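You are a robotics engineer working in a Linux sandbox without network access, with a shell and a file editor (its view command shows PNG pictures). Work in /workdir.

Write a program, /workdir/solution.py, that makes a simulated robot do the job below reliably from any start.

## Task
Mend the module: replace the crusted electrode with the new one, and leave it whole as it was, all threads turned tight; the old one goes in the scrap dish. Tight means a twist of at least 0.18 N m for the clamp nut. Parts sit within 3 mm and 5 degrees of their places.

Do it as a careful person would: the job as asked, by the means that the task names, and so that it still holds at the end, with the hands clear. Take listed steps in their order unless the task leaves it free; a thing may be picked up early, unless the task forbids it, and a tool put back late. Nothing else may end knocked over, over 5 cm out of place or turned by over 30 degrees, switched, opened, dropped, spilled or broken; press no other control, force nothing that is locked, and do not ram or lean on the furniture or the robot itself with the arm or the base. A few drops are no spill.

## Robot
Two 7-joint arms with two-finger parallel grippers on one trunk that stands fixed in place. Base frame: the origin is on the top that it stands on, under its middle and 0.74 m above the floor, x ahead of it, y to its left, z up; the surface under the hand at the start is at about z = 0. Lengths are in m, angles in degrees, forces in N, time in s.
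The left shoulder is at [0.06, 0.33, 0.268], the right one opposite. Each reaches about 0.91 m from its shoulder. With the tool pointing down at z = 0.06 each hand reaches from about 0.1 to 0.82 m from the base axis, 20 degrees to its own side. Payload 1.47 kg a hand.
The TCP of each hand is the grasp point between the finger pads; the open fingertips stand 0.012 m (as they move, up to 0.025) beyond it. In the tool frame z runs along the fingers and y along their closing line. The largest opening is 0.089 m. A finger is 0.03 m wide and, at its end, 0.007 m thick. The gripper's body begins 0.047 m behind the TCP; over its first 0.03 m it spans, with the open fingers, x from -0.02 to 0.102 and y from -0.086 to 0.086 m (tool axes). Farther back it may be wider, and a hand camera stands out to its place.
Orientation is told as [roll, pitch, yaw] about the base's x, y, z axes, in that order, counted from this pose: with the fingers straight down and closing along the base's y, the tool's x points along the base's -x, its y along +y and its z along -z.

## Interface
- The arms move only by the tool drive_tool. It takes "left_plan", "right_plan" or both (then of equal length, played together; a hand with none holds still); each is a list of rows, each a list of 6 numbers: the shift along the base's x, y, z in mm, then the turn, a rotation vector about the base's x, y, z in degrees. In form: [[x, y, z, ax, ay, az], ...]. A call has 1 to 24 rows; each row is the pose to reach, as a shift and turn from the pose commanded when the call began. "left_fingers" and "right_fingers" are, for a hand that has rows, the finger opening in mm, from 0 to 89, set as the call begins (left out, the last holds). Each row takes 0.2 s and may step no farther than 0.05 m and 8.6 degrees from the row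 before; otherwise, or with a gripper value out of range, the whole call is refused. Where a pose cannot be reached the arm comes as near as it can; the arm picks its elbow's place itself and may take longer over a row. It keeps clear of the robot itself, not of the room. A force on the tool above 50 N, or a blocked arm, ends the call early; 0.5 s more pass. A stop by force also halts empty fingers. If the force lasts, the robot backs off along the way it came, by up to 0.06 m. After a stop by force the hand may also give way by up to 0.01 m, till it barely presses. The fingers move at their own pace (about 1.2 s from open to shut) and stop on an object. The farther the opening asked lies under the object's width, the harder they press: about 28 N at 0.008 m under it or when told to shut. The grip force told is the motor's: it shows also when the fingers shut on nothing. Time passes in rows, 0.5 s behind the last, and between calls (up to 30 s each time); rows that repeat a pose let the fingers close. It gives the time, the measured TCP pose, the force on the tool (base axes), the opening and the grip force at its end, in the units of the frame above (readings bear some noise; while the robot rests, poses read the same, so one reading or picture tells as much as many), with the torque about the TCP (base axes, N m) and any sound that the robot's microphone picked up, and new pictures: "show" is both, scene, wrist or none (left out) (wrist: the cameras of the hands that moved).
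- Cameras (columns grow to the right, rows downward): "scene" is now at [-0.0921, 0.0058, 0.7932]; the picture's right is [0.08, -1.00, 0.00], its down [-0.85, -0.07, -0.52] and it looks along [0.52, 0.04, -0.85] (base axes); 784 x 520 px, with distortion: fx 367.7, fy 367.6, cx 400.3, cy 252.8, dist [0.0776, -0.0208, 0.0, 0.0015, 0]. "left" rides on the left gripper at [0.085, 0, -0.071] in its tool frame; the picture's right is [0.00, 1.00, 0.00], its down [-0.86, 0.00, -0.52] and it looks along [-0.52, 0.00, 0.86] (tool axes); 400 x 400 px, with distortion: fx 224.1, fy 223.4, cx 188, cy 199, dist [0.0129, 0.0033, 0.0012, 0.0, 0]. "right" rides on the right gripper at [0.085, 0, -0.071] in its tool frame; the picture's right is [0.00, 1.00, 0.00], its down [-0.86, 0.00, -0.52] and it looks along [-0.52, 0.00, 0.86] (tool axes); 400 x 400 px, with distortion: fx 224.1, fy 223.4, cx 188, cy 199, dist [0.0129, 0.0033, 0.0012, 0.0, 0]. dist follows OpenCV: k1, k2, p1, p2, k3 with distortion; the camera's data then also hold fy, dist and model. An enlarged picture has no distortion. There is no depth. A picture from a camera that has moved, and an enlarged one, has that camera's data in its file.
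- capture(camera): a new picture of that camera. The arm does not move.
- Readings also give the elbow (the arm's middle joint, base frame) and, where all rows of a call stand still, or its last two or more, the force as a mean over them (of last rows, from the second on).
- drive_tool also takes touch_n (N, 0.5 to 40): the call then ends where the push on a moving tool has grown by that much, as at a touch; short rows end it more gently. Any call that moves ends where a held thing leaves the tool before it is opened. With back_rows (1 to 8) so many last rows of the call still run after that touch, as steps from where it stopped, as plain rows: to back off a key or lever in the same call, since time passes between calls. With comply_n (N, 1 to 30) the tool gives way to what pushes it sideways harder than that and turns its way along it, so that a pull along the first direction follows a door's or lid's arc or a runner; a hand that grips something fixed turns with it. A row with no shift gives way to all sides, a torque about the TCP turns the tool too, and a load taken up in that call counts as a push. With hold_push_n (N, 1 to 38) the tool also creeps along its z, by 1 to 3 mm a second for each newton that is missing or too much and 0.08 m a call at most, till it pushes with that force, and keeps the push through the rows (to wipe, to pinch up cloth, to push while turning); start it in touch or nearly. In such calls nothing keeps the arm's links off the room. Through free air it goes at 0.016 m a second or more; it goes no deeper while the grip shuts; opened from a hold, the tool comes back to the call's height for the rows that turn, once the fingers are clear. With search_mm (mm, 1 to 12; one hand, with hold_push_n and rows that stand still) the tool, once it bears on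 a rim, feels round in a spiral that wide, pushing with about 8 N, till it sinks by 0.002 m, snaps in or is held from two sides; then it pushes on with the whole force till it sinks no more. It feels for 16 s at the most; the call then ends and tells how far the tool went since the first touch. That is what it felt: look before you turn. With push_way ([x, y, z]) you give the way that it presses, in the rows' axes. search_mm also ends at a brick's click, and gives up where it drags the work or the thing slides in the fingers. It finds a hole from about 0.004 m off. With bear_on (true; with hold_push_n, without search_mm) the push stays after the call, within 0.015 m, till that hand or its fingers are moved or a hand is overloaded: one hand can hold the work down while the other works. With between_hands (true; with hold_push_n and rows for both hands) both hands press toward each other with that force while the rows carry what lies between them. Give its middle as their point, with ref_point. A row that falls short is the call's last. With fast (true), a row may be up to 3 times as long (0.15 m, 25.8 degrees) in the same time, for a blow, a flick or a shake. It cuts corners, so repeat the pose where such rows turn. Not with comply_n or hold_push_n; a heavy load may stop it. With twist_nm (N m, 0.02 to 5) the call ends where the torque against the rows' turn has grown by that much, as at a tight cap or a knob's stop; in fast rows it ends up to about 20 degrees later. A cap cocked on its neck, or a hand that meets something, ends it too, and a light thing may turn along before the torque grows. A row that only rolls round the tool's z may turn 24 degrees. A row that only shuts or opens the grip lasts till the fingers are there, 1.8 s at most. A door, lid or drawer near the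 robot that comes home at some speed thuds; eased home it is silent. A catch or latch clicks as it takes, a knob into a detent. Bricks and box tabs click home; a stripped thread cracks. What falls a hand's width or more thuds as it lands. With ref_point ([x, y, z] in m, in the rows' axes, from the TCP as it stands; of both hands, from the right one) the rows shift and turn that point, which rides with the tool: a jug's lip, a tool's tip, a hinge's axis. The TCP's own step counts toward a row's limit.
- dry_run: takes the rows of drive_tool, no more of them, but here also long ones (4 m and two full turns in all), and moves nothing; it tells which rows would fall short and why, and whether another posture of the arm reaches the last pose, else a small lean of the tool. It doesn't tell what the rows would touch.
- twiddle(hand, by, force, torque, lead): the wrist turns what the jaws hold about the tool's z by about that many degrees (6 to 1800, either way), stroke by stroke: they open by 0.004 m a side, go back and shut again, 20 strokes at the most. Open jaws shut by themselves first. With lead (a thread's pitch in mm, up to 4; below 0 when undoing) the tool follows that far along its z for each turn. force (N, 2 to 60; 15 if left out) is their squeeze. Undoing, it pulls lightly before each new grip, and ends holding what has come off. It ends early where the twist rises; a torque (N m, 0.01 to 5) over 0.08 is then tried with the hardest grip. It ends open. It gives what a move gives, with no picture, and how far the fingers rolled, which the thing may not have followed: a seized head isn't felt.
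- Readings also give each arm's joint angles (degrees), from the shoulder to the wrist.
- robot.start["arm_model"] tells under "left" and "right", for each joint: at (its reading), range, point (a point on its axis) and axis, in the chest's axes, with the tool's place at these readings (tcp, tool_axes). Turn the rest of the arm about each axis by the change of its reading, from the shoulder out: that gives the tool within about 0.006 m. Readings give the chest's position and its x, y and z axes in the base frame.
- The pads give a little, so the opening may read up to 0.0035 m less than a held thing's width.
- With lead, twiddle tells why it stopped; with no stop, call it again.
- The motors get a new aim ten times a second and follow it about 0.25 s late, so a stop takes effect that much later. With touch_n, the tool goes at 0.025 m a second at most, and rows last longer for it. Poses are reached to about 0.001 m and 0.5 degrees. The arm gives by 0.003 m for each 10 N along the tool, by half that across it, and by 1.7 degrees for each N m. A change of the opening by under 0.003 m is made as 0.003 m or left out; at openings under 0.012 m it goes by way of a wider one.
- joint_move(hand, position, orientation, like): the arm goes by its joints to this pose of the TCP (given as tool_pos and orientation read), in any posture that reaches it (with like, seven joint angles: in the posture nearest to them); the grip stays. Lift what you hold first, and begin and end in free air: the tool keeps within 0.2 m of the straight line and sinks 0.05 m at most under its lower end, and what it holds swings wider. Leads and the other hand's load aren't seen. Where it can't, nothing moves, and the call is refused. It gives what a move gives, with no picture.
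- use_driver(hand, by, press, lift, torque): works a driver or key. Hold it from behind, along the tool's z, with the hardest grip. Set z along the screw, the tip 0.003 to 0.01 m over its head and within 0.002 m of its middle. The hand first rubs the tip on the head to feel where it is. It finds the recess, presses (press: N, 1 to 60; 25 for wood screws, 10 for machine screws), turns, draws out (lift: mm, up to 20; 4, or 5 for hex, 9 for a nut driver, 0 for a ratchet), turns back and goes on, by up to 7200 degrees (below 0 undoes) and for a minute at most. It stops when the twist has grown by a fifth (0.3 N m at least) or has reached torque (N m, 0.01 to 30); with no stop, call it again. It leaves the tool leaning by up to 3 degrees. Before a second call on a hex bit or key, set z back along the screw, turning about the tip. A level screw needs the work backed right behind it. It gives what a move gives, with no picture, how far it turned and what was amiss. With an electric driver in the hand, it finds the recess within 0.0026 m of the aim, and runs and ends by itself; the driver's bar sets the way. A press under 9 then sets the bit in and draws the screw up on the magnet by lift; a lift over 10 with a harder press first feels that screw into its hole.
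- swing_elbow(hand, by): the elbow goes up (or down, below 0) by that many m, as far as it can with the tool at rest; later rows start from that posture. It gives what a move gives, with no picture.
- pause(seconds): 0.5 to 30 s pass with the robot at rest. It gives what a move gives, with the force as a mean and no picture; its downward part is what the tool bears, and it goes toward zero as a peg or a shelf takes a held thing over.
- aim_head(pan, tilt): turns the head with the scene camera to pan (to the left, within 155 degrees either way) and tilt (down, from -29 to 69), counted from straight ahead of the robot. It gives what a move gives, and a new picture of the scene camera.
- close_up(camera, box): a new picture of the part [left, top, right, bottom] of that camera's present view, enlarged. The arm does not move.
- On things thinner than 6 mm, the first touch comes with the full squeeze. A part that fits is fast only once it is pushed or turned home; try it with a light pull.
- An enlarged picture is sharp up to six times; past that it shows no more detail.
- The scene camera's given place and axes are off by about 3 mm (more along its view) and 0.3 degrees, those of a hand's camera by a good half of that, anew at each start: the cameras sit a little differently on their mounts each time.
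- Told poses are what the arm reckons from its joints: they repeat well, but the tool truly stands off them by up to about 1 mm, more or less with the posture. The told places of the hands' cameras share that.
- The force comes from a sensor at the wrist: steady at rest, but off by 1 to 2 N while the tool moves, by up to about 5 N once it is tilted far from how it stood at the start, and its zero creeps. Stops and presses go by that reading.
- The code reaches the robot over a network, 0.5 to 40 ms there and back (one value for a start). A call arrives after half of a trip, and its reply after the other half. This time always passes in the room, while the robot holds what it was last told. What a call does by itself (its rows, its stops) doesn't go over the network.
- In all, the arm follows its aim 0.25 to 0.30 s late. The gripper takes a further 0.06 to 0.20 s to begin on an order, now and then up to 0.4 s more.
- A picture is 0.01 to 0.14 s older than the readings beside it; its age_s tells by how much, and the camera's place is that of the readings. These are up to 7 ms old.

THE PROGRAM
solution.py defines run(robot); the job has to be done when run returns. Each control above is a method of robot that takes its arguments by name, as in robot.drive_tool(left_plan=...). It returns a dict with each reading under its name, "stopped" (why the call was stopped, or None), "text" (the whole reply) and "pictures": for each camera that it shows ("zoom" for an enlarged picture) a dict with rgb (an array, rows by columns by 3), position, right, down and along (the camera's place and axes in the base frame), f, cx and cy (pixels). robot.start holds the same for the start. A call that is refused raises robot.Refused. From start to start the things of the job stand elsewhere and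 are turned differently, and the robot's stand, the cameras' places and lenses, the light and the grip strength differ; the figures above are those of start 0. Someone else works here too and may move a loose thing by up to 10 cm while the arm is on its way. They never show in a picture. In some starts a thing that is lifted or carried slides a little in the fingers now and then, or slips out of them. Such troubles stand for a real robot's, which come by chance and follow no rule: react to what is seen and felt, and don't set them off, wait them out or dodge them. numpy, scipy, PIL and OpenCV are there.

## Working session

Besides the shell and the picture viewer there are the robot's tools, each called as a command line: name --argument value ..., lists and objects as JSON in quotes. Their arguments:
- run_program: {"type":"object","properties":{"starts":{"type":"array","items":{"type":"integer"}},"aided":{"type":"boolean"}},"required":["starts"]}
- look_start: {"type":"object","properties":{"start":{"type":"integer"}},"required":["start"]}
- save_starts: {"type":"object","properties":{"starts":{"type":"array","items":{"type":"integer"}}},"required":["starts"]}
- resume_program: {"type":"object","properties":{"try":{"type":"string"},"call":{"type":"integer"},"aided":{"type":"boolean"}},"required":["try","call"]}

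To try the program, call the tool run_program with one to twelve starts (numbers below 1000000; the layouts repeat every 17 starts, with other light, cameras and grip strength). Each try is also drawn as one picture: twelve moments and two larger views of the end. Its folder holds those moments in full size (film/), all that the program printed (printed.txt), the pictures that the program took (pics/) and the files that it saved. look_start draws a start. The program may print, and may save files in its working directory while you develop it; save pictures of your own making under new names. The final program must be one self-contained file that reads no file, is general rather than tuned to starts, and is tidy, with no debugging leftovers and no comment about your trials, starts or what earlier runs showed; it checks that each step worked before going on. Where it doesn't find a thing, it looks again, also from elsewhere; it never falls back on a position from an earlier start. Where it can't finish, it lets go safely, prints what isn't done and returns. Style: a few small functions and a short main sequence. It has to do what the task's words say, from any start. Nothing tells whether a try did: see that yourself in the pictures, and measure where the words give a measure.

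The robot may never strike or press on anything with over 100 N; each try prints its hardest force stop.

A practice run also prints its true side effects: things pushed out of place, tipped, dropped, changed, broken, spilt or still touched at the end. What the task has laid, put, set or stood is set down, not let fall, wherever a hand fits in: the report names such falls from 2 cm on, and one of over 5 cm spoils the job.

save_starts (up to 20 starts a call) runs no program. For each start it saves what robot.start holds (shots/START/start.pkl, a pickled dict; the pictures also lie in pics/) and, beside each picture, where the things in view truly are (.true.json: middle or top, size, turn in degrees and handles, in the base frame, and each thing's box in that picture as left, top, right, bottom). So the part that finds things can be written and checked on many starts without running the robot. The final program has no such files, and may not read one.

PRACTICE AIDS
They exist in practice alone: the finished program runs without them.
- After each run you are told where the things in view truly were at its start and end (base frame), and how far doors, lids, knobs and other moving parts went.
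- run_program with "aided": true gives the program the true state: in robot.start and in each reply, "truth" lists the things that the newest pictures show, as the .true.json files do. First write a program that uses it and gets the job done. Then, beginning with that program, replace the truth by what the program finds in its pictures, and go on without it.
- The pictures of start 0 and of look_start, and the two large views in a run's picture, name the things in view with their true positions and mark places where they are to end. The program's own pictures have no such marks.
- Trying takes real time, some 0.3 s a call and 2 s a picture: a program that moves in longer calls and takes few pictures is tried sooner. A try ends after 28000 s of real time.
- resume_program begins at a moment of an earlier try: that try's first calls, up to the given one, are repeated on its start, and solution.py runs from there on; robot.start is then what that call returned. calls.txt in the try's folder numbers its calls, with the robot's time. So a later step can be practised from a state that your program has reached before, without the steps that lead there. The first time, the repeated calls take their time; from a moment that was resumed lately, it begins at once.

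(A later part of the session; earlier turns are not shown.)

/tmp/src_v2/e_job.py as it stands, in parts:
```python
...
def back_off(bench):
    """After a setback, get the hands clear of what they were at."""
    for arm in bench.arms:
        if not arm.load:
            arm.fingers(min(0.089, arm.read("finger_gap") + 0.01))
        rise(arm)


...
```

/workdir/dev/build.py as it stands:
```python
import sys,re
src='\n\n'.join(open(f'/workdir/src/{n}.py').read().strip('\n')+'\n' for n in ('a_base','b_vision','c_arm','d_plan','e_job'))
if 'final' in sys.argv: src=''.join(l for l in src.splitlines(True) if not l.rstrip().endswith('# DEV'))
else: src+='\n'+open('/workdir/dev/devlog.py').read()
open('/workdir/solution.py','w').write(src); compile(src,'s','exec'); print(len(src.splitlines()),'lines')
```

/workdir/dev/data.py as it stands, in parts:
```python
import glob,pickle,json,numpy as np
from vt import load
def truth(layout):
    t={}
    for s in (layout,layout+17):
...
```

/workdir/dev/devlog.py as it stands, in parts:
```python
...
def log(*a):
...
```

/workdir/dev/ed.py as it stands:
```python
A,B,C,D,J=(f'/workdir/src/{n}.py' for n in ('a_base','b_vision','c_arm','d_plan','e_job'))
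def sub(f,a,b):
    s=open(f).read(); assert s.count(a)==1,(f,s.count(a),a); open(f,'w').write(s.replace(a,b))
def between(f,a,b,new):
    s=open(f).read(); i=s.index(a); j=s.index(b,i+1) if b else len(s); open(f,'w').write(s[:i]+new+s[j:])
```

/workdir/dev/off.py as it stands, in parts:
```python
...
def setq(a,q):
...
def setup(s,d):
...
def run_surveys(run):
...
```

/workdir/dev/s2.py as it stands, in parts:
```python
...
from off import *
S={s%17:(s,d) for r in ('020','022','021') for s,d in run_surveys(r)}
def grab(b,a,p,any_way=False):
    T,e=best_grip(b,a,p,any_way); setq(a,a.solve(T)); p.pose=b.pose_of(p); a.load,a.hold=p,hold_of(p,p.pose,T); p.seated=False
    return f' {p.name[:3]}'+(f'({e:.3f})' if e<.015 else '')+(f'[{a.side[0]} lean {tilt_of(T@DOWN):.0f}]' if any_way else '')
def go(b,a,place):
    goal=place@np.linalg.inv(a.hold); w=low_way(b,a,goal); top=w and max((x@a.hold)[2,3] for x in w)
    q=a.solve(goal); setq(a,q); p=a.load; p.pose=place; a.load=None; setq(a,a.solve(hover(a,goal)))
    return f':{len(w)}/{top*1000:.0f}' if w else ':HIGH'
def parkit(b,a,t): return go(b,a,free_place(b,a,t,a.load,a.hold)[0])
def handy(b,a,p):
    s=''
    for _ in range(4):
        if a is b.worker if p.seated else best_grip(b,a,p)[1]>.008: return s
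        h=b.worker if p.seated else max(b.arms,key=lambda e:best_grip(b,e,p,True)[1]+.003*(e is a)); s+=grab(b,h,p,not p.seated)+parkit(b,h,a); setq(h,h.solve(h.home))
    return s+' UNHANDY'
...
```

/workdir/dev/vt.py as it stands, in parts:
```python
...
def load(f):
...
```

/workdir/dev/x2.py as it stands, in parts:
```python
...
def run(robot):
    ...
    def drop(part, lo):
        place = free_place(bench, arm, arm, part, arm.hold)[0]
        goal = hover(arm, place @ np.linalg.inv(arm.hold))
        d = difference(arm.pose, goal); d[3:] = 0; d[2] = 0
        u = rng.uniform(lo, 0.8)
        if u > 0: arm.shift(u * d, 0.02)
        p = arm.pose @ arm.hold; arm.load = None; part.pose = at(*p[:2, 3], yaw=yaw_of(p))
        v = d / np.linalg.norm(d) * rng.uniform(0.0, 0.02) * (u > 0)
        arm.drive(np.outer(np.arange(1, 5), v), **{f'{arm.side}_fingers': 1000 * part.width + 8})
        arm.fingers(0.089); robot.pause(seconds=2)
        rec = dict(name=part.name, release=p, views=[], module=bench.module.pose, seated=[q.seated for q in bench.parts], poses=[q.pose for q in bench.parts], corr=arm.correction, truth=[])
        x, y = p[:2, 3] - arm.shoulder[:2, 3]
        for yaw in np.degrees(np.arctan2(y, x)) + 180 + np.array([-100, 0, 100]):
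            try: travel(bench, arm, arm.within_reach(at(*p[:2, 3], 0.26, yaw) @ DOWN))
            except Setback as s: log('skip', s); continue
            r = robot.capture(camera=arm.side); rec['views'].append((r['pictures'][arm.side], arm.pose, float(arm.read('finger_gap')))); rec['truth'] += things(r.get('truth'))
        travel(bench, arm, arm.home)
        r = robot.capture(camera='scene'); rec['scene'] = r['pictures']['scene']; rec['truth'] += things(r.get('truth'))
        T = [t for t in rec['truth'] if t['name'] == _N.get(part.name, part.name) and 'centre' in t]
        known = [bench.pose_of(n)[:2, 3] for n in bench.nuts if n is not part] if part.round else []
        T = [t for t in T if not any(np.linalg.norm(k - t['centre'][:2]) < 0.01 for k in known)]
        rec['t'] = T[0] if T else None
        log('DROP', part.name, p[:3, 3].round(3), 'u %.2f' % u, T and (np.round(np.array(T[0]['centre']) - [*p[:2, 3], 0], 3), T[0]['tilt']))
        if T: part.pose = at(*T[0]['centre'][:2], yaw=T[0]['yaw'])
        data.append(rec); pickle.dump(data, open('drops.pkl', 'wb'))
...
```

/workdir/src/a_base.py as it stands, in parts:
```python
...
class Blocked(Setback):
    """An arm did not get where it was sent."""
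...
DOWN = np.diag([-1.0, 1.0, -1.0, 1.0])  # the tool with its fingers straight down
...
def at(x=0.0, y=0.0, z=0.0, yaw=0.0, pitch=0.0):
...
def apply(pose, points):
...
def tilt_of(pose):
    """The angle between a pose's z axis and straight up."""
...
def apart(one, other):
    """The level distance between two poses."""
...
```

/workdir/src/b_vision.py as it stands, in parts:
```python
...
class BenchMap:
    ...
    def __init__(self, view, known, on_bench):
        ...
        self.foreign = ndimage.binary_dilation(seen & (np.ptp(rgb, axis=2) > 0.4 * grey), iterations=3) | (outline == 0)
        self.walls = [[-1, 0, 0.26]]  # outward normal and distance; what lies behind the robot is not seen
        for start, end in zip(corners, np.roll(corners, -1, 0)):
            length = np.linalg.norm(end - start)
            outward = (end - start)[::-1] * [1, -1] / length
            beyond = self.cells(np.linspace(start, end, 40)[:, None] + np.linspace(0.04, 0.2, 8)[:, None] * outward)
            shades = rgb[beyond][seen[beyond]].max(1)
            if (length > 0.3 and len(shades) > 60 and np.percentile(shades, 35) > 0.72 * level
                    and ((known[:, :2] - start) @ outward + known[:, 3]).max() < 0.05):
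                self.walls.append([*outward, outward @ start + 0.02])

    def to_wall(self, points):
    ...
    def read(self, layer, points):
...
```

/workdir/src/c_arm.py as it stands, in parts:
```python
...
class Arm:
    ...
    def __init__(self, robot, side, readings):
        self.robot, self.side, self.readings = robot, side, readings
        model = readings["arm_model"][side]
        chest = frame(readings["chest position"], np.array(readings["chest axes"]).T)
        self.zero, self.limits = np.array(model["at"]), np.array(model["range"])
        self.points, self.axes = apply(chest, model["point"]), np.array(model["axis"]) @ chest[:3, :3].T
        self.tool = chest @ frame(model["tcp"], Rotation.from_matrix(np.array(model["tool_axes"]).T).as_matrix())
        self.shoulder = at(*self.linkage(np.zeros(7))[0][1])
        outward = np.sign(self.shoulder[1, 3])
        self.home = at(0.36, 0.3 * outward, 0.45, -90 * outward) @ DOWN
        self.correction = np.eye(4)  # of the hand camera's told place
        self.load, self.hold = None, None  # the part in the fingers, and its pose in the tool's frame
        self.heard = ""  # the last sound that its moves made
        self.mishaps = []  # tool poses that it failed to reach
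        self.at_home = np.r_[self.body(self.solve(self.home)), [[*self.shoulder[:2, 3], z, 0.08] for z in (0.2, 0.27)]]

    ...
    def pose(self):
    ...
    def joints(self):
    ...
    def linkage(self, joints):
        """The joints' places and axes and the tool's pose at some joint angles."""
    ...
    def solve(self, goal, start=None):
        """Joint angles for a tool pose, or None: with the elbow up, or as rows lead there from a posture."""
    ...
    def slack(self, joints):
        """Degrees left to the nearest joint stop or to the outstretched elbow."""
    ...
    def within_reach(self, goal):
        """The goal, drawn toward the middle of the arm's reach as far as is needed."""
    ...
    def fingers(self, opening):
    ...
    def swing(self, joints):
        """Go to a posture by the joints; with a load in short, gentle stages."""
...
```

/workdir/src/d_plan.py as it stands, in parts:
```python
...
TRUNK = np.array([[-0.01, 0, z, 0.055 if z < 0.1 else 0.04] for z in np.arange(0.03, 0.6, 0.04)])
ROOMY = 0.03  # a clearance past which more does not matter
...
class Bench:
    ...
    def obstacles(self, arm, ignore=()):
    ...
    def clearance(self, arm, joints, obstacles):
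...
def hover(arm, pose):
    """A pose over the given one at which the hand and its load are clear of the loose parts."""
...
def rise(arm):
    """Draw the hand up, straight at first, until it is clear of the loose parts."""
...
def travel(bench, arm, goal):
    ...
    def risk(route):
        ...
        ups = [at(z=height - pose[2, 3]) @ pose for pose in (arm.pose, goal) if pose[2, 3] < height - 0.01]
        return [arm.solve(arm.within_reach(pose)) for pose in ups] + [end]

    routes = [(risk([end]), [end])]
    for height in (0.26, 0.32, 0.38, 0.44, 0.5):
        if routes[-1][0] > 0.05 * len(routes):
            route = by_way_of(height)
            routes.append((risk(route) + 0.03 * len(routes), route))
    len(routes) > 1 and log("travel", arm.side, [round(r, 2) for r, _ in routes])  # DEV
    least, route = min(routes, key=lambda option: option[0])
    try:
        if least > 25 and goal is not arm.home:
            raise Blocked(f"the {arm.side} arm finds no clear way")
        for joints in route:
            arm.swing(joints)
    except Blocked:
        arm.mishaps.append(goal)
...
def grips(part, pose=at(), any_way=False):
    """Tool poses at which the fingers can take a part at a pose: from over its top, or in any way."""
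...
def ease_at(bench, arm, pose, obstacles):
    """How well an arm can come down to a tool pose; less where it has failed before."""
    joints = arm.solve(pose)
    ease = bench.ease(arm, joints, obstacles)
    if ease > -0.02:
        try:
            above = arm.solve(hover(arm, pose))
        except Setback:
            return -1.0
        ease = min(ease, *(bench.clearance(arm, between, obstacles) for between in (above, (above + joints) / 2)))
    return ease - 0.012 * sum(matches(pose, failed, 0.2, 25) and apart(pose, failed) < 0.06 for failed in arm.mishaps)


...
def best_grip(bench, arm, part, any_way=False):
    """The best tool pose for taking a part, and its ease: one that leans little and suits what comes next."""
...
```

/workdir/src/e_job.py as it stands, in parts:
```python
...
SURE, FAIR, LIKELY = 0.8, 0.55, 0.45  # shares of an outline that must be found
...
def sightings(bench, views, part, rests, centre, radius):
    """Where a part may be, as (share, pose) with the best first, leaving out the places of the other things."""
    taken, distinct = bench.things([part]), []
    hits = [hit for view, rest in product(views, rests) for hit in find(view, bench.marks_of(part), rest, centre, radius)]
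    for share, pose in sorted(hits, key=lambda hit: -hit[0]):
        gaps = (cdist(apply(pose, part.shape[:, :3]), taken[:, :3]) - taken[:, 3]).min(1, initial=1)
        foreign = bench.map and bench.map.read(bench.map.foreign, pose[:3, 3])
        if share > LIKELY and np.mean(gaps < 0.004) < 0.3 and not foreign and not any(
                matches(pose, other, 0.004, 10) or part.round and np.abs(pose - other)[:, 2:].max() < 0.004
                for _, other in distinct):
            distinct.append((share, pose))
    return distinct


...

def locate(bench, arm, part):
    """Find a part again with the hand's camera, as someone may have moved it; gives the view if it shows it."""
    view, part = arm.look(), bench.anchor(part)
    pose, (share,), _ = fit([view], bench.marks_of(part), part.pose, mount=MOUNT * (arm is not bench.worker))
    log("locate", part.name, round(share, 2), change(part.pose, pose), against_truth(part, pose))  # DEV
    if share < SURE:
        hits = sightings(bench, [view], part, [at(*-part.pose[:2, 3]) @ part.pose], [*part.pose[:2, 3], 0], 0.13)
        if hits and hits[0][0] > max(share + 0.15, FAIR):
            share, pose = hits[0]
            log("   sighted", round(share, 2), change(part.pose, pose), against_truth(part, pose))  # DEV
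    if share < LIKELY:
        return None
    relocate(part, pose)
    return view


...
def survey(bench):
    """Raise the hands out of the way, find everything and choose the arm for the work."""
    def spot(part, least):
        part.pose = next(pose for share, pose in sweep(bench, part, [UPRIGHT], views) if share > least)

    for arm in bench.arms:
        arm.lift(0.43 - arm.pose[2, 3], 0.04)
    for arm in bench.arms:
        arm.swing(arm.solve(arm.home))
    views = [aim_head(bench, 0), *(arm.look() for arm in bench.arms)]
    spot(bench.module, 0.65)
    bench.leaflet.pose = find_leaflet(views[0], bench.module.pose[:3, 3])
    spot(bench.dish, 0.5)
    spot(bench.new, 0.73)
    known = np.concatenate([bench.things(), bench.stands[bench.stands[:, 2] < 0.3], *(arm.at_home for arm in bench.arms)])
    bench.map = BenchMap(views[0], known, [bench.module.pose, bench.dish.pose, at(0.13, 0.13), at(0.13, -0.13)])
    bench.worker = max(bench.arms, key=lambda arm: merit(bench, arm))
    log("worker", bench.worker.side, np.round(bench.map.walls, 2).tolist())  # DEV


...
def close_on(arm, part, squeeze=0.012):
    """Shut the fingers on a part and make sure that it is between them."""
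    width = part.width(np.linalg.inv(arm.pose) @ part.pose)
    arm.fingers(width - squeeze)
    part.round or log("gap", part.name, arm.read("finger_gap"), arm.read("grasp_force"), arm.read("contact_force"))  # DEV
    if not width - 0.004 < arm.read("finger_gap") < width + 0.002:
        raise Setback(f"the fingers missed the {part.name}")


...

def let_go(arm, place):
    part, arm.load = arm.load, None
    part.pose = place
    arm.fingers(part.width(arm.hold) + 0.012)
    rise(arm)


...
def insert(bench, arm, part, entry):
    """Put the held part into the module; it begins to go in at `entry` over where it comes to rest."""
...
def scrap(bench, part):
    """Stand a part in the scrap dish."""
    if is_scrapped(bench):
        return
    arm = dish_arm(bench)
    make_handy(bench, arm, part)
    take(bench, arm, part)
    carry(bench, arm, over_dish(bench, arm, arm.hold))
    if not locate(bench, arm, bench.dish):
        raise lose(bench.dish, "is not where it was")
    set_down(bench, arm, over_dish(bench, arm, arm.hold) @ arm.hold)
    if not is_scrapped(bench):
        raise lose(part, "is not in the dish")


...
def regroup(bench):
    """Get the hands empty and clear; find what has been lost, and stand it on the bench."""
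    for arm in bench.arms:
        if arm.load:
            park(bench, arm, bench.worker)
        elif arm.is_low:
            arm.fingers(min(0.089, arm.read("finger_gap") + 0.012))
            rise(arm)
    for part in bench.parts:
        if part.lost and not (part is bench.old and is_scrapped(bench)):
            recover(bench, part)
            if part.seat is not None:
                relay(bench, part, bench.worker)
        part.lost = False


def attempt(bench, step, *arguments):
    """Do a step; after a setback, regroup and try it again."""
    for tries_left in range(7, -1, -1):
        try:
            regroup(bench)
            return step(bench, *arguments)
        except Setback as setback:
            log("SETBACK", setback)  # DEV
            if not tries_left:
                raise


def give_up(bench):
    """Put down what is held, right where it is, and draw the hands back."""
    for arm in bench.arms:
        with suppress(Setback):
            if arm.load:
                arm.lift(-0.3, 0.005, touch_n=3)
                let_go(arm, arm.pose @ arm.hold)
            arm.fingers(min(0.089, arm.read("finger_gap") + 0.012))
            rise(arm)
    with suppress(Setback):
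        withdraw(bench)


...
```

```bash
cd /workdir; awk '$1>330 && $1<475' runs/027_start519/log.txt | cut -c1-240; echo =====; awk '$1>370 && $1<545' runs/027_start524/log.txt | cut -c1-200 | grep -v settle; echo =====;  awk '$1>385 && $1<530' runs/027_start520/log.txt | cut -c1-200 | grep -v settle
```

```text
 331.9 gap bar 0.0199 28.0 [-0.1  0.2  0.6]
 331.9 hold bar 0.84 (0.1 0.4 -0.0 | 0.0 0.0 0.0) knob [ 0.1 -0.  19.7]
 334.0 lifted [ 0.  0. -1.]
 334.0 carry bar 55 up to 0.271, ends 0.016 over
 357.2 set_down bar True (0.4 0.9 0.1 | 0.2 -0.1 -0.1) [0.62 0.43 0.  ] 0
 362.2 == find the crusted electrode
 365.6 locate module 0.33 (-0.1 0.4 -0.0 | -0.0 -0.0 0.1) truth err 0.8 -0.3 yaw -0.0 z 0.061/0.025 tilt 0/0
 365.6    sighted 0.94 (-0.3 -0.2 -0.0 | 0.0 -0.0 -179.9) truth err 0.6 -0.9 yaw -0.0 z 0.061/0.025 tilt 0/0
 365.6 direction [0.39 0.94]
 365.6 confirm crusted electrode 1.0 (0.1 0.3 -0.0 | 0.0 0.0 0.2)
 365.6 == scrap the crusted electrode
 370.1 locate dish 1.0 (2.2 6.8 0.0 | 0.0 -0.0 -0.4) truth err -0.1 -0.2 yaw -0.7 z 0.013/0.011 tilt 0/0
 370.1 red in dish 0.0
 373.3 locate module 0.91 (-0.2 0.3 -0.0 | -0.0 -0.0 0.0) truth err 0.4 -0.6 yaw -0.0 z 0.061/0.025 tilt 0/0
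 373.3 take crusted electrode left lean 0 tilt 0
 377.6 locate module 0.82 (-0.1 0.1 -0.0 | -0.0 -0.0 -0.1) truth err 0.3 -0.5 yaw -0.1 z 0.061/0.025 tilt 0/0
 380.9    settle (-0.1 0.2 -0.2 | -0.1 0.1 -0.0)
 382.3 gap crusted electrode 0.026 28.0 [0.4 0.  0.7]
 382.3 hold crusted electrode 0.32 (0.5 0.1 0.0 | 0.0 0.0 -0.5) knob [ 0.1 -0.  13.1]
 384.3 lifted [0.1 0.1 0.1]
 384.3 carry crusted electrode 49 up to 0.165, ends 0.012 over
 397.8 locate dish 0.44 (1.5 1.4 0.0 | -0.0 0.0 0.3) truth err 1.4 1.2 yaw -0.4 z 0.013/0.011 tilt 0/0
 397.8 SETBACK the dish is not where it was
 397.8 carry crusted electrode 18 up to 0.091, ends 0.016 over
 406.0 set_down crusted electrode True (-0.3 -0.6 0.2 | -0.1 -0.3 -0.0) [ 0.14 -0.07  0.  ] 0
 424.6 inspect dish [{'centre': [0.226, -0.174, 0.013], 'yaw': -119.0, 'tilt': 0}]
 424.6 sweep dish []
 433.4 sweep dish []
 439.0 sweep dish []
 446.9 sweep dish []
 458.8 sweep dish []
 470.6 sweep dish []
 470.6 SETBACK the dish is nowhere to be seen
=====
 370.9 locate dish 0.96 (0.4 1.0 0.0 | -0.0 0.0 -0.2) truth err -0.6 -0.7 yaw -0.0 z 0.013/0.011 tilt 0/0
 370.9 red in dish 0.03125
 370.9 == fit the new electrode
 378.2 locate new electrode 0.46 (-0.4 2.9 0.0 | -0.0 0.0 -8.0) truth err -1.4 0.3 yaw 80.9 z 0.023/0.023 tilt 0/0
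 378.2    sighted 0.71 (1.2 3.2 -0.0 | -0.0 -0.0 90.4) truth err 0.3 0.6 yaw -0.7 z 0.023/0.023 tilt 0/0
 380.8 locate new electrode 1.0 (1.6 -0.1 -0.0 | -0.0 0.0 0.2) truth err 1.9 0.6 yaw -0.5 z 0.023/0.023 tilt 0/0
 380.8 take new electrode right lean 45 tilt 0
 388.1 locate new electrode 0.9 (-0.0 -0.1 -0.0 | 0.0 0.0 0.2) truth err 1.8 0.5 yaw -0.3 z 0.023/0.023 tilt 0/0
 395.6 gap new electrode 0.0304 28.3 [-0.7  0.1  0.2]
 395.6 SETBACK the fingers missed the new electrode
 402.7 locate new electrode 1.0 (0.2 0.3 -0.0 | -0.0 -0.0 -1.8) truth err 1.0 0.9 yaw -0.1 z 0.023/0.023 tilt 0/0
 402.7 take new electrode right lean 45 tilt 0
 409.8 locate new electrode 0.88 (0.0 0.1 -0.0 | 0.0 -0.0 -0.0) truth err 1.1 0.9 yaw -0.2 z 0.023/0.023 tilt 0/0
 416.3 gap new electrode 0.0304 27.6 [-0.5  0.2  0.3]
 416.3 SETBACK the fingers missed the new electrode
 423.4 locate new electrode 1.0 (0.1 0.4 -0.0 | -0.0 -0.0 -0.4) truth err 1.1 0.3 yaw 0.5 z 0.023/0.023 tilt 0/0
 423.4 take new electrode right lean 45 tilt 0
 430.5 locate new electrode 0.92 (-0.2 -0.3 -0.0 | 0.0 -0.0 -0.4) truth err 0.9 0.0 yaw 0.0 z 0.023/0.023 tilt 0/0
 436.5 gap new electrode 0.0304 27.7 [-0.3 -0.1  0.3]
 436.5 SETBACK the fingers missed the new electrode
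 443.6 locate new electrode 1.0 (0.7 0.3 -0.0 | -0.0 -0.0 -0.4) truth err 1.6 0.3 yaw -0.4 z 0.023/0.023 tilt 0/0
 443.6 take new electrode right lean 45 tilt 0
 450.6 locate new electrode 0.89 (-0.1 -0.2 -0.0 | 0.0 -0.0 0.2) truth err 1.5 0.1 yaw -0.1 z 0.023/0.023 tilt 0/0
 457.4 gap new electrode 0.0304 28.5 [-0.5  0.4  0.5]
 457.4 SETBACK the fingers missed the new electrode
 464.4 locate new electrode 1.0 (-0.1 -0.2 -0.0 | -0.0 -0.0 -0.7) truth err 1.4 0.9 yaw 0.1 z 0.023/0.023 tilt 0/0
 464.4 take new electrode right lean 45 tilt 0
 471.4 locate new electrode 0.92 (-0.0 -0.3 -0.0 | 0.0 -0.0 -0.3) truth err 1.3 0.5 yaw -0.1 z 0.023/0.023 tilt 0/0
 478.4 gap new electrode 0.0304 28.2 [-0.4 -0.1  0.4]
 478.4 SETBACK the fingers missed the new electrode
 485.4 locate new electrode 1.0 (0.3 0.3 -0.0 | -0.0 -0.0 -0.3) truth err 1.6 0.9 yaw 0.6 z 0.023/0.023 tilt 0/0
 485.4 take new electrode right lean 45 tilt 0
 492.4 locate new electrode 0.89 (-0.3 -0.1 -0.0 | 0.0 -0.0 -0.1) truth err 1.4 0.8 yaw 0.4 z 0.023/0.023 tilt 0/0
 498.4 gap new electrode 0.0307 28.3 [-0.5  0.7  0.4]
 498.4 SETBACK the fingers missed the new electrode
 505.9 locate new electrode 1.0 (-0.9 -0.0 -0.0 | -0.0 -0.0 -0.2) truth err 1.4 0.7 yaw 0.3 z 0.023/0.023 tilt 0/0
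 505.9 take new electrode right lean 45 tilt 0
 513.1 locate new electrode 0.89 (0.1 -0.1 -0.0 | 0.0 0.0 0.1) truth err 1.5 0.7 yaw 0.4 z 0.023/0.023 tilt 0/0
 520.1 gap new electrode 0.0304 27.8 [-0.1  0.3  0.2]
 520.1 SETBACK the fingers missed the new electrode
 527.1 locate new electrode 1.0 (-0.5 -0.0 -0.0 | -0.0 -0.0 -1.9) truth err 1.1 0.6 yaw 0.5 z 0.023/0.023 tilt 0/0
 527.1 take new electrode right lean 45 tilt 0
 534.2 locate new electrode 0.88 (-0.6 0.2 -0.0 | 0.0 -0.0 -0.4) truth err 0.5 0.9 yaw 0.1 z 0.023/0.023 tilt 0/0
 540.4 gap new electrode 0.0261 28.1 [-0.4 -0.1  0.2]
 540.4 hold new electrode 0.44 (0.5 -4.2 0.5 | 0.2 -0.0 -0.2) knob [-6.6  0.  16.6]
 541.6 lifted [-0.7  0.   0.3]
 541.6 carry new electrode 63 up to 0.161, ends 0.017 over
=====
 391.0 locate dish 1.0 (0.3 1.6 0.0 | 0.0 0.0 -0.1) truth err -0.0 0.6 yaw 0.7 z 0.013/0.011 tilt 0/0
 392.7 locate dish 1.0 (0.8 0.1 0.0 | -0.0 -0.0 0.1) truth err 0.8 0.7 yaw 0.8 z 0.013/0.011 tilt 0/0
 392.7 red in dish 0.0375
 392.7 == fit the new electrode
 397.1 travel right [81.8, 64.55, 52.14, 45.36, 34.71, 32.38]
 397.1 SETBACK the right arm finds no clear way
 397.1 travel right [89.64, 64.11, 51.82, 46.43, 17.53, 2.1]
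 404.5 locate new electrode 1.0 (-0.7 1.1 -0.0 | -0.0 -0.0 -26.2) truth err 1.5 0.8 yaw -0.4 z 0.023/0.023 tilt 0/0
 404.5 take new electrode right lean 45 tilt 0
 411.5 locate new electrode 0.91 (0.7 -0.2 -0.0 | 0.0 0.0 -0.1) truth err 2.2 0.7 yaw -0.5 z 0.023/0.023 tilt 0/0
 418.1 gap new electrode 0.0304 28.6 [0.3 0.5 0.1]
 418.1 SETBACK the fingers missed the new electrode
 422.8 travel right [81.21, 54.07, 40.99, 35.07, 10.93, 2.36]
 432.9 SETBACK joint_move was refused: it found no way there; nothing moved
 436.7 travel right [83.6, 53.08, 40.02, 34.14, 10.65, 2.43]
 443.0 locate new electrode 1.0 (-0.8 0.5 -0.0 | 0.0 -0.0 -0.2) truth err 1.4 1.1 yaw -0.7 z 0.023/0.023 tilt 0/0
 443.0 take new electrode right lean 45 tilt 0
 449.8 locate new electrode 0.85 (0.5 -0.7 -0.0 | 0.0 0.0 0.9) truth err 1.9 0.4 yaw 0.1 z 0.023/0.023 tilt 0/0
 454.7 gap new electrode 0.0304 27.7 [0.2 0.4 0. ]
 454.7 SETBACK the fingers missed the new electrode
 461.2 locate new electrode 1.0 (0.1 0.1 -0.0 | 0.0 -0.0 0.5) truth err 2.0 0.5 yaw -0.4 z 0.023/0.023 tilt 0/0
 461.2 take new electrode right lean 45 tilt 0
 468.0 locate new electrode 0.87 (-0.0 -0.5 -0.0 | 0.0 0.0 0.0) truth err 2.0 0.1 yaw -0.3 z 0.023/0.023 tilt 0/0
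 474.6 gap new electrode 0.0259 28.5 [ 0.1  0.6 -0.3]
 474.6 hold new electrode 0.7 (-0.3 0.8 -0.3 | 0.2 0.0 -0.2) knob [-7.2  0.  16.9]
 475.8 lifted [ 0.4  0.5 -0.9]
 475.8 carry new electrode None
 480.2 travel right [225.26, 174.67, 147.65, 129.61, 127.81, 122.44]
 480.2 SETBACK the right arm finds no clear way
 480.2 carry new electrode None
 480.2 travel right [166.86, 152.57, 157.74, 150.26, 124.08, 115.3]
 480.2 SETBACK the right arm finds no clear way
 480.2 carry new electrode None
 480.2 travel right [20.04, 21.63, 18.95, 20.98, 19.4, 21.36]
 496.6 set_down new electrode True (0.8 0.6 0.4 | 0.1 0.2 0.1) [ 0.28 -0.11  0.  ] 0
 509.2 locate module 0.87 (-0.3 -0.4 -0.0 | -0.0 0.0 0.0) truth err -0.1 -0.1 yaw 0.6 z 0.061/0.025 tilt 0/0
 511.1 locate new electrode 0.84 (-1.7 0.7 -0.0 | 0.0 -0.0 0.1) truth err 0.2 0.5 yaw 0.2 z 0.023/0.023 tilt 0/0
 511.1 take new electrode left lean 0 tilt 0
 517.3 locate new electrode 0.82 (-0.9 0.1 -0.0 | 0.0 -0.0 0.3) truth err -0.7 0.7 yaw 0.5 z 0.023/0.023 tilt 0/0
 522.7 gap new electrode 0.0259 27.5 [ 0.   0.4 -0.2]
 522.7 hold new electrode 0.61 (0.4 0.0 0.0 | 0.0 -0.0 -2.2) knob [-0.1 -0.  13.5]
 523.8 lifted [-0.2  0.2 -0.3]
 523.8 carry new electrode 27 up to 0.166, ends 0.065 over
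```

```bash
cd /workdir; grep -h -A1 "carry crusted" runs/027_*/log.txt | grep "locate dish" | cut -c1-120; for d in runs/027_*; do echo "== $d $(( ${d##*start} % 17 ))"; grep -E "travel|carry.*(None|up to 0\.[23])|blocked" $d/log.txt | cut -c1-150 | head -12; done; ls runs/027_start520/film
```

```text
 358.8 locate dish 0.71 (-0.9 -1.0 0.0 | 0.0 0.0 0.3) truth err -0.6 -0.2 yaw 0.3 z 0.013/0.011 tilt 0/0
 378.3 locate dish 0.74 (0.9 -1.0 0.0 | -0.0 0.0 0.1) truth err 0.1 -1.3 yaw 0.3 z 0.013/0.011 tilt 0/0
 371.7 locate dish 0.5 (0.7 1.3 0.0 | -0.0 -0.0 0.5) truth err 1.2 0.2 yaw -0.0 z 0.013/0.011 tilt 0/0
 354.1 locate dish 0.69 (1.9 0.0 0.0 | -0.0 -0.0 0.1) truth err 1.2 0.6 yaw -0.2 z 0.013/0.011 tilt 0/0
 382.0 locate dish 0.77 (-1.0 -1.7 0.0 | 0.0 0.0 0.1) truth err -2.0 -1.1 yaw -0.6 z 0.013/0.011 tilt 0/0
 352.7 locate dish 0.52 (1.8 0.2 0.0 | -0.0 0.0 0.0) truth err 1.1 0.6 yaw 0.3 z 0.013/0.011 tilt 0/0
 360.6 locate dish 0.56 (-1.6 0.1 0.0 | 0.0 -0.0 0.0) truth err -0.8 0.0 yaw -0.2 z 0.013/0.011 tilt 0/0
 397.8 locate dish 0.44 (1.5 1.4 0.0 | -0.0 0.0 0.3) truth err 1.4 1.2 yaw -0.4 z 0.013/0.011 tilt 0/0
 378.9 locate dish 0.68 (-1.7 -1.4 0.0 | 0.0 0.0 0.1) truth err -0.3 -1.0 yaw 0.8 z 0.013/0.011 tilt 0/0
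 397.2 locate dish 0.75 (0.7 -1.5 0.0 | -0.0 -0.0 -0.0) truth err 0.7 -1.4 yaw 0.2 z 0.013/0.011 tilt 0/0
 358.0 locate dish 0.72 (-0.1 -2.0 0.0 | -0.0 0.0 0.2) truth err 0.1 -1.7 yaw 0.2 z 0.013/0.011 tilt 0/0
 372.9 locate dish 0.78 (0.8 0.6 0.0 | 0.0 -0.0 -0.1) truth err -0.7 1.6 yaw -0.3 z 0.013/0.011 tilt 0/0
== runs/027_start510 0
  57.0 carry cover 31 up to 0.262, ends 0.016 over
 838.0 carry cover 31 up to 0.262, ends 0.097 over
== runs/027_start511 1
  51.1 carry cover 50 up to 0.281, ends 0.016 over
 857.9 carry cover 50 up to 0.282, ends 0.098 over
== runs/027_start512 2
  46.9 carry cover 36 up to 0.262, ends 0.016 over
 810.2 carry cover 36 up to 0.262, ends 0.098 over
 846.7 travel right [44.37, 44.4, 44.43, 44.46, 44.49, 41.41]
== runs/027_start513 3
  49.4 carry cover 34 up to 0.263, ends 0.016 over
 838.1 carry cover 34 up to 0.262, ends 0.098 over
== runs/027_start515 5
  52.3 carry cover 66 up to 0.262, ends 0.016 over
 789.9 carry cover 66 up to 0.263, ends 0.098 over
== runs/027_start516 6
  49.0 carry cover 39 up to 0.263, ends 0.016 over
 751.2 carry cover 39 up to 0.262, ends 0.098 over
== runs/027_start518 8
  50.4 carry cover 41 up to 0.263, ends 0.016 over
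 812.3 carry cover 41 up to 0.262, ends 0.098 over
== runs/027_start519 9
  49.1 carry cover 39 up to 0.262, ends 0.016 over
 334.0 carry bar 55 up to 0.271, ends 0.016 over
== runs/027_start520 10
  40.5 travel left [0.05, 0.15, 0.25, 0.14]
  56.5 carry cover 37 up to 0.261, ends 0.016 over
 397.1 travel right [81.8, 64.55, 52.14, 45.36, 34.71, 32.38]
 397.1 travel right [89.64, 64.11, 51.82, 46.43, 17.53, 2.1]
 422.8 travel right [81.21, 54.07, 40.99, 35.07, 10.93, 2.36]
 436.7 travel right [83.6, 53.08, 40.02, 34.14, 10.65, 2.43]
 475.8 carry new electrode None
 480.2 travel right [225.26, 174.67, 147.65, 129.61, 127.81, 122.44]
 480.2 carry new electrode None
 480.2 travel right [166.86, 152.57, 157.74, 150.26, 124.08, 115.3]
 480.2 carry new electrode None
 480.2 travel right [20.04, 21.63, 18.95, 20.98, 19.4, 21.36]
== runs/027_start522 12
  53.8 carry cover 40 up to 0.262, ends 0.017 over
 833.6 carry cover 40 up to 0.262, ends 0.098 over
== runs/027_start524 14
  52.1 carry cover 22 up to 0.262, ends 0.017 over
 984.1 carry cover 22 up to 0.261, ends 0.097 over
== runs/027_start525 15
  45.9 carry cover 36 up to 0.263, ends 0.016 over
 793.7 carry cover 37 up to 0.262, ends 0.097 over
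00_0s.png
01_35s.png
02_74s.png
03_111s.png
04_160s.png
05_227s.png
06_350s.png
07_486s.png
08_644s.png
09_754s.png
10_885s.png
11_1007s.png
```

```bash
cd /workdir/dev; grep -h worker ../runs/027_start512/log.txt ../runs/027_start520/log.txt; cat > /tmp/t.py <<'EOF'
import sys; sys.path.insert(0,'/workdir/dev')
from off import *
S={s%17:(s,d) for s,d in run_surveys('027')}
def worst(b,a,q,obs):
    body=a.body(q); D=cdist(body[:,:3],obs[:,:3])-obs[:,3]-body[:,3:]; i,j=np.unravel_index(D.argmin(),D.shape)
    return '%.3f ball %d at %s obs %s wall %.3f'%(D[i,j],i,body[i,:3],obs[j],(b.map.to_wall(body)-body[:,3]).min())
b=setup(*S[2]); a=b.arms[1]; print(worst(b,a,a.joints,b.obstacles(a)),np.round(b.map.walls,2))
b=setup(*S[10]); a=b.arms[1]; b.worker=b.arms[0]; obs=b.obstacles(a,[b.new])
T=grips(b.new,b.new.pose,True); E=[ease_at(b,a,t,obs) for t in T]
for k in np.argsort(E)[::-1][:8]:
    t=T[k]; q=a.solve(t); h=a.solve(hover(a,t)); print('%.3f'%E[k],'lean %.0f'%tilt_of(t@DOWN),t[:3,2].round(2),q.round(),h.round(),hover(a,t)[:3,3])
t=best_grip(b,a,b.new,True)[0]; h=a.solve(hover(a,t)); print(a.joints.round())
for q in np.linspace(a.joints,h,12): print(q.round(),a.linkage(q)[2][:3,3],worst(b,a,q,obs))
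print(a.limits)
EOF
python3 /tmp/t.py
```

```text
   9.5 worker left [[-1.0, 0.0, 0.26], [0.7, 0.71, 1.02], [-0.87, -0.48, 0.27], [0.73, -0.68, 0.93]]
  33.2 worker left [[-1.0, 0.0, 0.26], [0.0, 1.0, 0.53], [0.0, -1.0, 0.92], [0.95, -0.31, 1.16], [1.0, -0.0, 1.27]]
0.146 ball 0 at [-0.01  -0.337  0.397] obs [ 0.06  -0.33   0.13   0.068] wall -0.027 [[-1.    0.    0.26]
 [ 0.7   0.71  1.02]
 [-0.87 -0.49  0.27]
 [ 0.73 -0.68  0.93]]
0.026 lean 45 [ 0.67  0.23 -0.71] [146. -10.   0. 168. -41.  60. -20.] [152. -40.   0. 160. -31.  93. -40.] [ 0.003 -0.151  0.206]
0.026 lean 45 [ 0.67  0.23 -0.71] [146. -10.   0. 168. -41.  60. 160.] [151. -39.   0. 161. -31.  92. 141.] [ 0.003 -0.151  0.197]
0.024 lean 45 [ 0.71  0.05 -0.71] [140.  -4.   0. 162. -34.  63. 163.] [144. -30.   0. 155. -27.  93. 148.] [ 0.003 -0.149  0.197]
0.024 lean 45 [ 0.71  0.05 -0.71] [140.  -4.   0. 162. -34.  63. -17.] [144. -31.   0. 154. -27.  94. -32.] [ 0.003 -0.149  0.206]
0.019 lean 33 [ 0.54  0.04 -0.84] [133. -17.   0. 169. -32.  54. 153.] [138. -41.   0. 158. -23.  87. 140.] [ 0.005 -0.149  0.198]
0.019 lean 33 [ 0.54  0.04 -0.84] [133. -17.   0. 169. -32.  54. -27.] [138. -41.   0. 158. -23.  87. -40.] [ 0.005 -0.149  0.198]
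0.019 lean 45 [-0.71 -0.05 -0.71] [  63.  -13.    0.  172.   45.   59. -158.] [  56.  -44.    0.  164.   34.   92. -137.] [ 0.017 -0.149  0.197]
0.019 lean 45 [-0.71 -0.05 -0.71] [ 63. -13.   0. 172.  45.  59.  22.] [ 55. -45.   0. 163.  34.  93.  44.] [ 0.017 -0.149  0.206]
[  6. -28.   0. 107.   0. 102.  96.]
[  6. -28.   0. 107.   0. 102.  96.] [ 0.36 -0.3   0.45] 0.146 ball 0 at [-0.01  -0.337  0.397] obs [ 0.06  -0.33   0.13   0.068] wall 0.116
[ 18. -29.   0. 111.  -2. 101.  84.] [ 0.344 -0.248  0.423] 0.146 ball 0 at [-0.007 -0.352  0.397] obs [ 0.06  -0.33   0.13   0.068] wall 0.121
[ 31. -29.   0. 115.  -5. 100.  72.] [ 0.318 -0.201  0.396] 0.146 ball 0 at [-0.001 -0.366  0.396] obs [ 0.06  -0.33   0.13   0.068] wall 0.133
[ 44. -29.   0. 119.  -7. 100.  61.] [ 0.284 -0.162  0.371] 0.145 ball 0 at [ 0.008 -0.379  0.396] obs [ 0.06  -0.33   0.13   0.068] wall 0.151
[ 56. -29.   0. 124. -10.  99.  49.] [ 0.244 -0.133  0.346] 0.145 ball 0 at [ 0.02  -0.39   0.396] obs [ 0.06  -0.33   0.13   0.068] wall 0.175
[ 69. -30.   0. 128. -12.  98.  37.] [ 0.202 -0.113  0.323] 0.093 ball 7 at [ 0.151 -0.096  0.575] obs [-0.01  0.    0.59  0.04] wall 0.202
[ 81. -30.   0. 132. -15.  98.  26.] [ 0.159 -0.103  0.3  ] 0.032 ball 9 at [ 0.11  -0.01   0.527] obs [-0.01  0.    0.51  0.04] wall 0.230
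[ 94. -30.   0. 137. -17.  97.  14.] [ 0.119 -0.102  0.279] -0.038 ball 9 at [ 0.039 -0.01   0.498] obs [-0.01  0.    0.51  0.04] wall 0.247
[107. -30.   0. 141. -20.  96.   2.] [ 0.082 -0.108  0.259] -0.057 ball 9 at [-0.029 -0.027  0.468] obs [-0.01  0.    0.47  0.04] wall 0.181
[119. -30.   0. 145. -22.  96.  -9.] [ 0.05  -0.119  0.24 ] -0.042 ball 14 at [-0.011 -0.028  0.266] obs [-0.01  0.    0.27  0.04] wall 0.121
[132. -31.   0. 149. -24.  95. -21.] [ 0.024 -0.133  0.223] 0.004 ball 16 at [-0.005 -0.074  0.285] obs [-0.01  0.    0.27  0.04] wall 0.072
[144. -31.   0. 154. -27.  94. -32.] [ 0.003 -0.149  0.206] 0.035 ball 16 at [-0.052 -0.098  0.257] obs [-0.01  0.    0.27  0.04] wall 0.037
[[-175.  175.]
 [-116.  118.]
 [-175.  175.]
 [  -3.  181.]
 [-175.  175.]
 [ -95.  178.]
 [-175.  175.]]
```

View /workdir/runs/027_start520/film/07_486s.png

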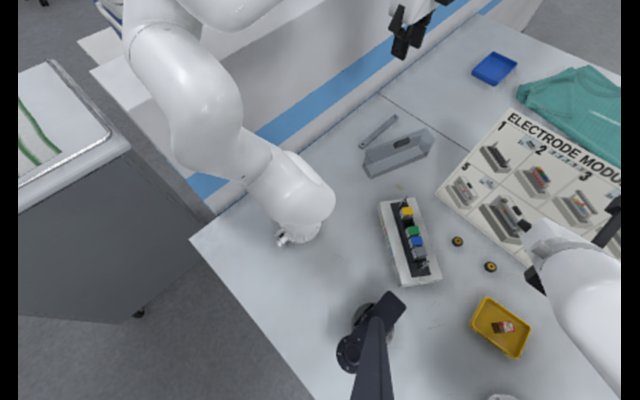

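```bash
cd /workdir/dev; cat > /tmp/e.py <<'EOF'
import sys; sys.path.insert(0,'/workdir/dev')
from ed import *
sub(B,"known[:, 3]).max() < 0.05)","known[:, 3]).max() < 0.03)")
sub(J,"foreign = bench.map and bench.map.read","foreign = bench.map and part.seat is not None and bench.map.read")
sub(J,'''def locate(bench, arm, part):''','''def locate(bench, arm, part, least=LIKELY):''')
sub(J,'''    if share < LIKELY:
        return None
    relocate''','''    if share < least:
        return None
    relocate''')
sub(J,"if not locate(bench, arm, bench.dish):","if not locate(bench, arm, bench.dish, 0.3):")
sub(J,'''    width = part.width(np.linalg.inv(arm.pose) @ part.pose)
    arm.fingers(width - squeeze)
    part.round or log("gap", part.name, arm.read("finger_gap"), arm.read("grasp_force"), arm.read("contact_force"))  # DEV
    if not width - 0.004 < arm.read("finger_gap") < width + 0.002:''','''    hold = np.linalg.inv(arm.pose) @ part.pose
    width = part.width(hold)
    askew = width if part.round else np.ptp(apply(hold, part.knob)[:, 1])
    arm.fingers(width - squeeze)
    log("gap", part.name, arm.read("finger_gap"), arm.read("grasp_force"), arm.read("contact_force"))  # DEV
    if not width - 0.0035 < arm.read("finger_gap") < askew + 0.002:''')
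sub(J,'''def let_go(arm, place):
    part, arm.load = arm.load, None
    part.pose = place
    arm.fingers(part.width(arm.hold) + 0.012)
    rise(arm)
''','''def back_off(arm):
    arm.fingers(min(0.089, arm.read("finger_gap") + 0.012))
    rise(arm)


def let_go(arm, place):
    arm.load.pose, arm.load = place, None
    back_off(arm)
''')
sub(J,'''            arm.fingers(min(0.089, arm.read("finger_gap") + 0.012))
            rise(arm)
    for part''','''            back_off(arm)
    for part''')
sub(J,'''                let_go(arm, arm.pose @ arm.hold)
            arm.fingers(min(0.089, arm.read("finger_gap") + 0.012))
            rise(arm)
''','''                arm.load = None
            back_off(arm)
''')
sub(J,"range(7, -1, -1)","range(11, -1, -1)")
# ease includes the way past the trunk
sub(C,'''        self.at_home = np.r_[self.body(self.solve(self.home)), ''','''        self.rest = self.solve(self.home)
        self.at_home = np.r_[self.body(self.rest), ''')
sub(J,"arm.swing(arm.solve(arm.home))","arm.swing(arm.rest)")
sub(D,'''        ease = min(ease, *(bench.clearance(arm, between, obstacles) for between in (above, (above + joints) / 2)))
''','''        ease = min(ease, *(bench.clearance(arm, between, obstacles) for between in (above, (above + joints) / 2)),
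                   *(0.01 + bench.clearance(arm, between, TRUNK) / 2 for between in np.linspace(above, arm.rest, 7)[1:4]))
''')
sub(D,'''    len(routes) > 1 and log(''','''    for twist in np.random.default_rng(len(arm.mishaps)).normal(0, 25, (80, 7)):
        least, route = min(routes, key=lambda option: option[0])
        middle = len(route) // 2
        via = ([start] + route)[middle] / 2 + route[middle] / 2 + twist
        if least > 3 and arm.slack(via) > 5:
            detour = route[:middle] + [via] + route[middle:]
            routes.append((risk(detour) + 0.3 * len(detour), detour))
    len(routes) > 1 and log(''')
EOF
python3 /tmp/e.py; sed -n '/^def travel/,/^def rise_needed/p' ../src/d_plan.py
```

```text
def travel(bench, arm, goal):
    """Go through free air to a pose, by the lowest way that keeps clear of everything."""
    other = bench.other(arm)
    if apart(other.pose, other.home) > 0.01 and goal is not arm.home:
        travel(bench, other, other.home)
    obstacles, start, end = bench.obstacles(arm), arm.joints, arm.solve(goal)

    def risk(route):
        samples = [joints for a, b in zip([start] + route, route)
                   for joints in np.linspace(a, b, int(np.abs(b - a).max() / 6) + 4)[1:]]
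        gaps = np.array([bench.clearance(arm, joints, obstacles) for joints in samples])
        return ((1 - gaps / ROOMY) ** 3).mean() + 5 * max(0, 1 - gaps.min() / 0.015) ** 2

    def by_way_of(height):
        ups = [at(z=height - pose[2, 3]) @ pose for pose in (arm.pose, goal) if pose[2, 3] < height - 0.01]
        return [arm.solve(arm.within_reach(pose)) for pose in ups] + [end]

    routes = [(risk([end]), [end])]
    for height in (0.26, 0.32, 0.38, 0.44, 0.5):
        if routes[-1][0] > 0.05 * len(routes):
            route = by_way_of(height)
            routes.append((risk(route) + 0.03 * len(routes), route))
    for twist in np.random.default_rng(len(arm.mishaps)).normal(0, 25, (80, 7)):
        least, route = min(routes, key=lambda option: option[0])
        middle = len(route) // 2
        via = ([start] + route)[middle] / 2 + route[middle] / 2 + twist
        if least > 3 and arm.slack(via) > 5:
            detour = route[:middle] + [via] + route[middle:]
            routes.append((risk(detour) + 0.3 * len(detour), detour))
    len(routes) > 1 and log("travel", arm.side, [round(r, 2) for r, _ in routes])  # DEV
    least, route = min(routes, key=lambda option: option[0])
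    try:
        if least > 25 and goal is not arm.home:
            raise Blocked(f"the {arm.side} arm finds no clear way")
        for joints in route:
            arm.swing(joints)
    except Blocked:
        arm.mishaps.append(goal)
        raise


def rise_needed(shape, obstacles):
```

```bash
cd /workdir/dev; cat > /tmp/e.py <<'EOF'
import sys; sys.path.insert(0,'/workdir/dev')
from ed import *
between(D,'def travel(bench, arm, goal):','def rise_needed','''def risk_of(bench, arm, postures, obstacles):
    """How near an arm comes to things on its way through some postures: 0 if all is roomy, over 5 at a touch."""
    gaps = np.array([bench.clearance(arm, joints, obstacles) for start, end in zip(postures, postures[1:])
                     for joints in np.linspace(start, end, int(np.abs(end - start).max() / 6) + 4)[1:]])
    return ((1 - gaps / ROOMY) ** 3).mean() + 5 * max(0, 1 - gaps.min() / 0.015) ** 2


def plan_route(bench, arm, goal):
    """The risk and the postures of a way to a pose: straight, else higher up, else with a detour."""
    def consider(postures, effort):
        routes.append((risk_of(bench, arm, postures, obstacles) + effort, postures))
        return min(routes, key=lambda route: route[0])

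    obstacles, end, routes = bench.obstacles(arm), arm.solve(goal), []
    risk, route = consider([arm.joints, end], 0)
    for tried, height in enumerate((0.26, 0.32, 0.38, 0.44, 0.5), 1):
        if risk > 0.05 * tried:
            ups = [at(z=height - pose[2, 3]) @ pose for pose in (arm.pose, goal) if pose[2, 3] < height - 0.01]
            risk, route = consider([arm.joints, *(arm.solve(arm.within_reach(up)) for up in ups), end], 0.03 * tried)
    for swerve in np.random.default_rng(len(arm.mishaps)).normal(0, 25, (80, 7)):
        leg = np.abs(np.diff(route, axis=0)).sum(1).argmax() + 1
        via = (route[leg - 1] + route[leg]) / 2 + swerve
        if risk > 6 and arm.slack(via) > 5:
            risk, route = consider([*route[:leg], via, *route[leg:]], 0.5 * len(route))
    len(routes) > 1 and log("travel", arm.side, [round(r, 2) for r, _ in routes[:6]], len(routes), round(risk, 2), len(route))  # DEV
    return risk, route


def travel(bench, arm, goal):
    """Go through free air to a pose, with the other arm out of the way."""
    other = bench.other(arm)
    if apart(other.pose, other.home) > 0.01 and goal is not arm.home:
        travel(bench, other, other.home)
    risk, route = plan_route(bench, arm, goal)
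    try:
        if risk > 25 and goal is not arm.home:
            raise Blocked(f"the {arm.side} arm finds no clear way")
        for joints in route[1:]:
            arm.swing(joints)
    except Blocked:
        arm.mishaps.append(goal)
        raise


''')
EOF
python3 /tmp/e.py; python3 - <<'EOF'
s=open('/workdir/dev/s2.py').read()
s=s.replace("for r in ('020','022','021')","for r in ('020','022','021','027')")
s=s.replace('''def grab(b,a,p,any_way=False):
    T,e=best_grip(b,a,p,any_way); setq''','''Arm.swing=setq
def trav(b,a,T):
    o=b.other(a); setq(o,o.rest); r,route=plan_route(b,a,T); setq(a,route[-1]); return f'<{r:.1f}/{len(route)}>' if r>.3 else ''
def grab(b,a,p,any_way=False):
    T,e=best_grip(b,a,p,any_way); R=trav(b,a,hover(a,T)); setq''').replace("return f' {p.name[:3]}'+","return f' {R}{p.name[:3]}'+")
s=s.replace("    q=a.solve(goal); setq(a,q); p=a.load","    R=''\n    if not w: setq(a,a.solve(hover(a,a.pose))); R=trav(b,a,hover(a,goal))\n    q=a.solve(goal); setq(a,q); p=a.load").replace("else ':HIGH'","else ':HIGH'+R")
s=s.replace("+parkit(b,h,a); setq(h,h.solve(h.home))","+parkit(b,h,a)")
open('/workdir/dev/s2.py','w').write(s)
EOF
timeout 550 python3 s2.py
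```

```text
 0 left  0.035 0.031 cov:26/143 nut:23/138 nut:17/137 bar:31/141 cru:37/118 | new:35/136 bar:31/141 nut:23/137 nut:17/138 cov:26/149 6s
 1 right -2.000 0.031 cov:65/143 nut:25/138 nut:55/138 bar:66/141 cru:35/124 | new:22/140 bar:66/141 nut:25/138 nut:55/145 cov:50/166 3s
 2 left  0.027 -2.000 cov:36/143 nut:19/137 nut:32/137 bar:69/141 cru:74/118 | new:20/135 bar:69/141 nut:19/137 nut:32/137 cov:36/149 13s
 3 right 0.024 0.030 cov:34/143 nut:35/138 nut:17/138 bar:53/141 cru:43/141 | new[r lean 45]:65/17 new:56/127 bar:53/141 nut:35/137 nut:17/137 cov:34/149 9s
 4 left  0.023 0.021 cov:58/296 nut:21/138 nut:18/137 bar:37/140 cru:37/118 | new[l lean 33]:76/299 new:43/118 bar:37/140 nut:21/138 nut:18/137 cov:58/296 8s
 5 left  0.034 -2.000 cov:33/143 nut:19/137 nut:33/138 bar:36/141 cru:42/118 | new(0.011):32/117 bar:36/141 nut:80/138 nut:33/138 cov:33/149 7s
 6 left  0.031 -1.038 cov:39/143 nut:20/138 nut:18/138 bar:35/141 cru:47/118 | new:24/118 bar:35/141 nut:20/138 nut:18/137 cov:39/149 4s
 7 left  0.036 0.015 cov:27/143 nut:35/140 nut:35/137 bar:26/141 cru:41/118 | new:35/141 bar:26/141 nut:35/138 nut:35/137 cov:27/149 7s
 8 left  0.033 0.003 cov:41/143 nut:23/137 nut:30/138 bar:50/141 cru:36/118 | new:26/118 bar:50/141 nut:23/137 nut:30/138 cov:41/149 3s
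 9 left  0.030 -1.021 cov:36/143 nut:79/138 nut:18/138 bar:37/141 cru:49/118 | new(0.015)[l lean 33]:54/111 new:44/226 bar:37/141 nut:39/138 nut:18/138 cov:36/149 5s
10 left  0.028 0.020 cov:34/143 nut:26/138 nut:35/138 bar:50/141 cru:40/118 | new[l lean 60]:41/236 new:34/118 bar:50/141 nut:26/138 nut:24/138 cov:34/149(seat 0.009) 5s
11 left  0.030 0.026 cov:35/143 nut:20/138 nut:52/138 bar:46/191 cru:40/118 | new[l lean 20]:19/16 new:39/141 bar:46/191 nut:20/138 nut:15/138 cov:35/149 4s
12 right -1.029 0.025 cov:32/143 nut:28/138 nut(0.011):66/138 bar:39/141 cru:36/118(dish 0.012) | new:24/141 bar:39/141 nut:28/138 nut:37/138(seat 0.013) cov:32/149 5s
13 left  0.031 0.029 cov:40/143 nut:37/138 nut:24/138 bar:43/141 cru:39/141 | new[l lean 33]:63/128 new:43/118 bar:43/141 nut:37/138 nut:24/137 cov:40/149 7s
14 left  0.032 -2.000 cov:22/143 nut:27/138 nut:22/138 bar:31/141 cru:46/129 | new[r lean 33]:80/133 new:47/118 bar:31/141 nut:27/137 nut:22/138 cov:22/149 8s
15 left  0.034 -2.000 cov:35/143 nut:30/138 nut:36/138 bar:36/141 cru:48/118 | new:26/132 bar:36/141 nut:79/137 nut:36/147 cov:35/149 5s
16 right 0.021 0.027 cov:43/143 nut:17/138 nut:34/138 bar:32/140 cru:17/118 cru:29/44 | new[r lean 20]:59/111 new:69/118 bar:32/140 nut:17/137 nut:34/137 cov:43/149 6s
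```

```bash
cd /workdir; python3 dev/build.py
```

```text
1555 lines
```

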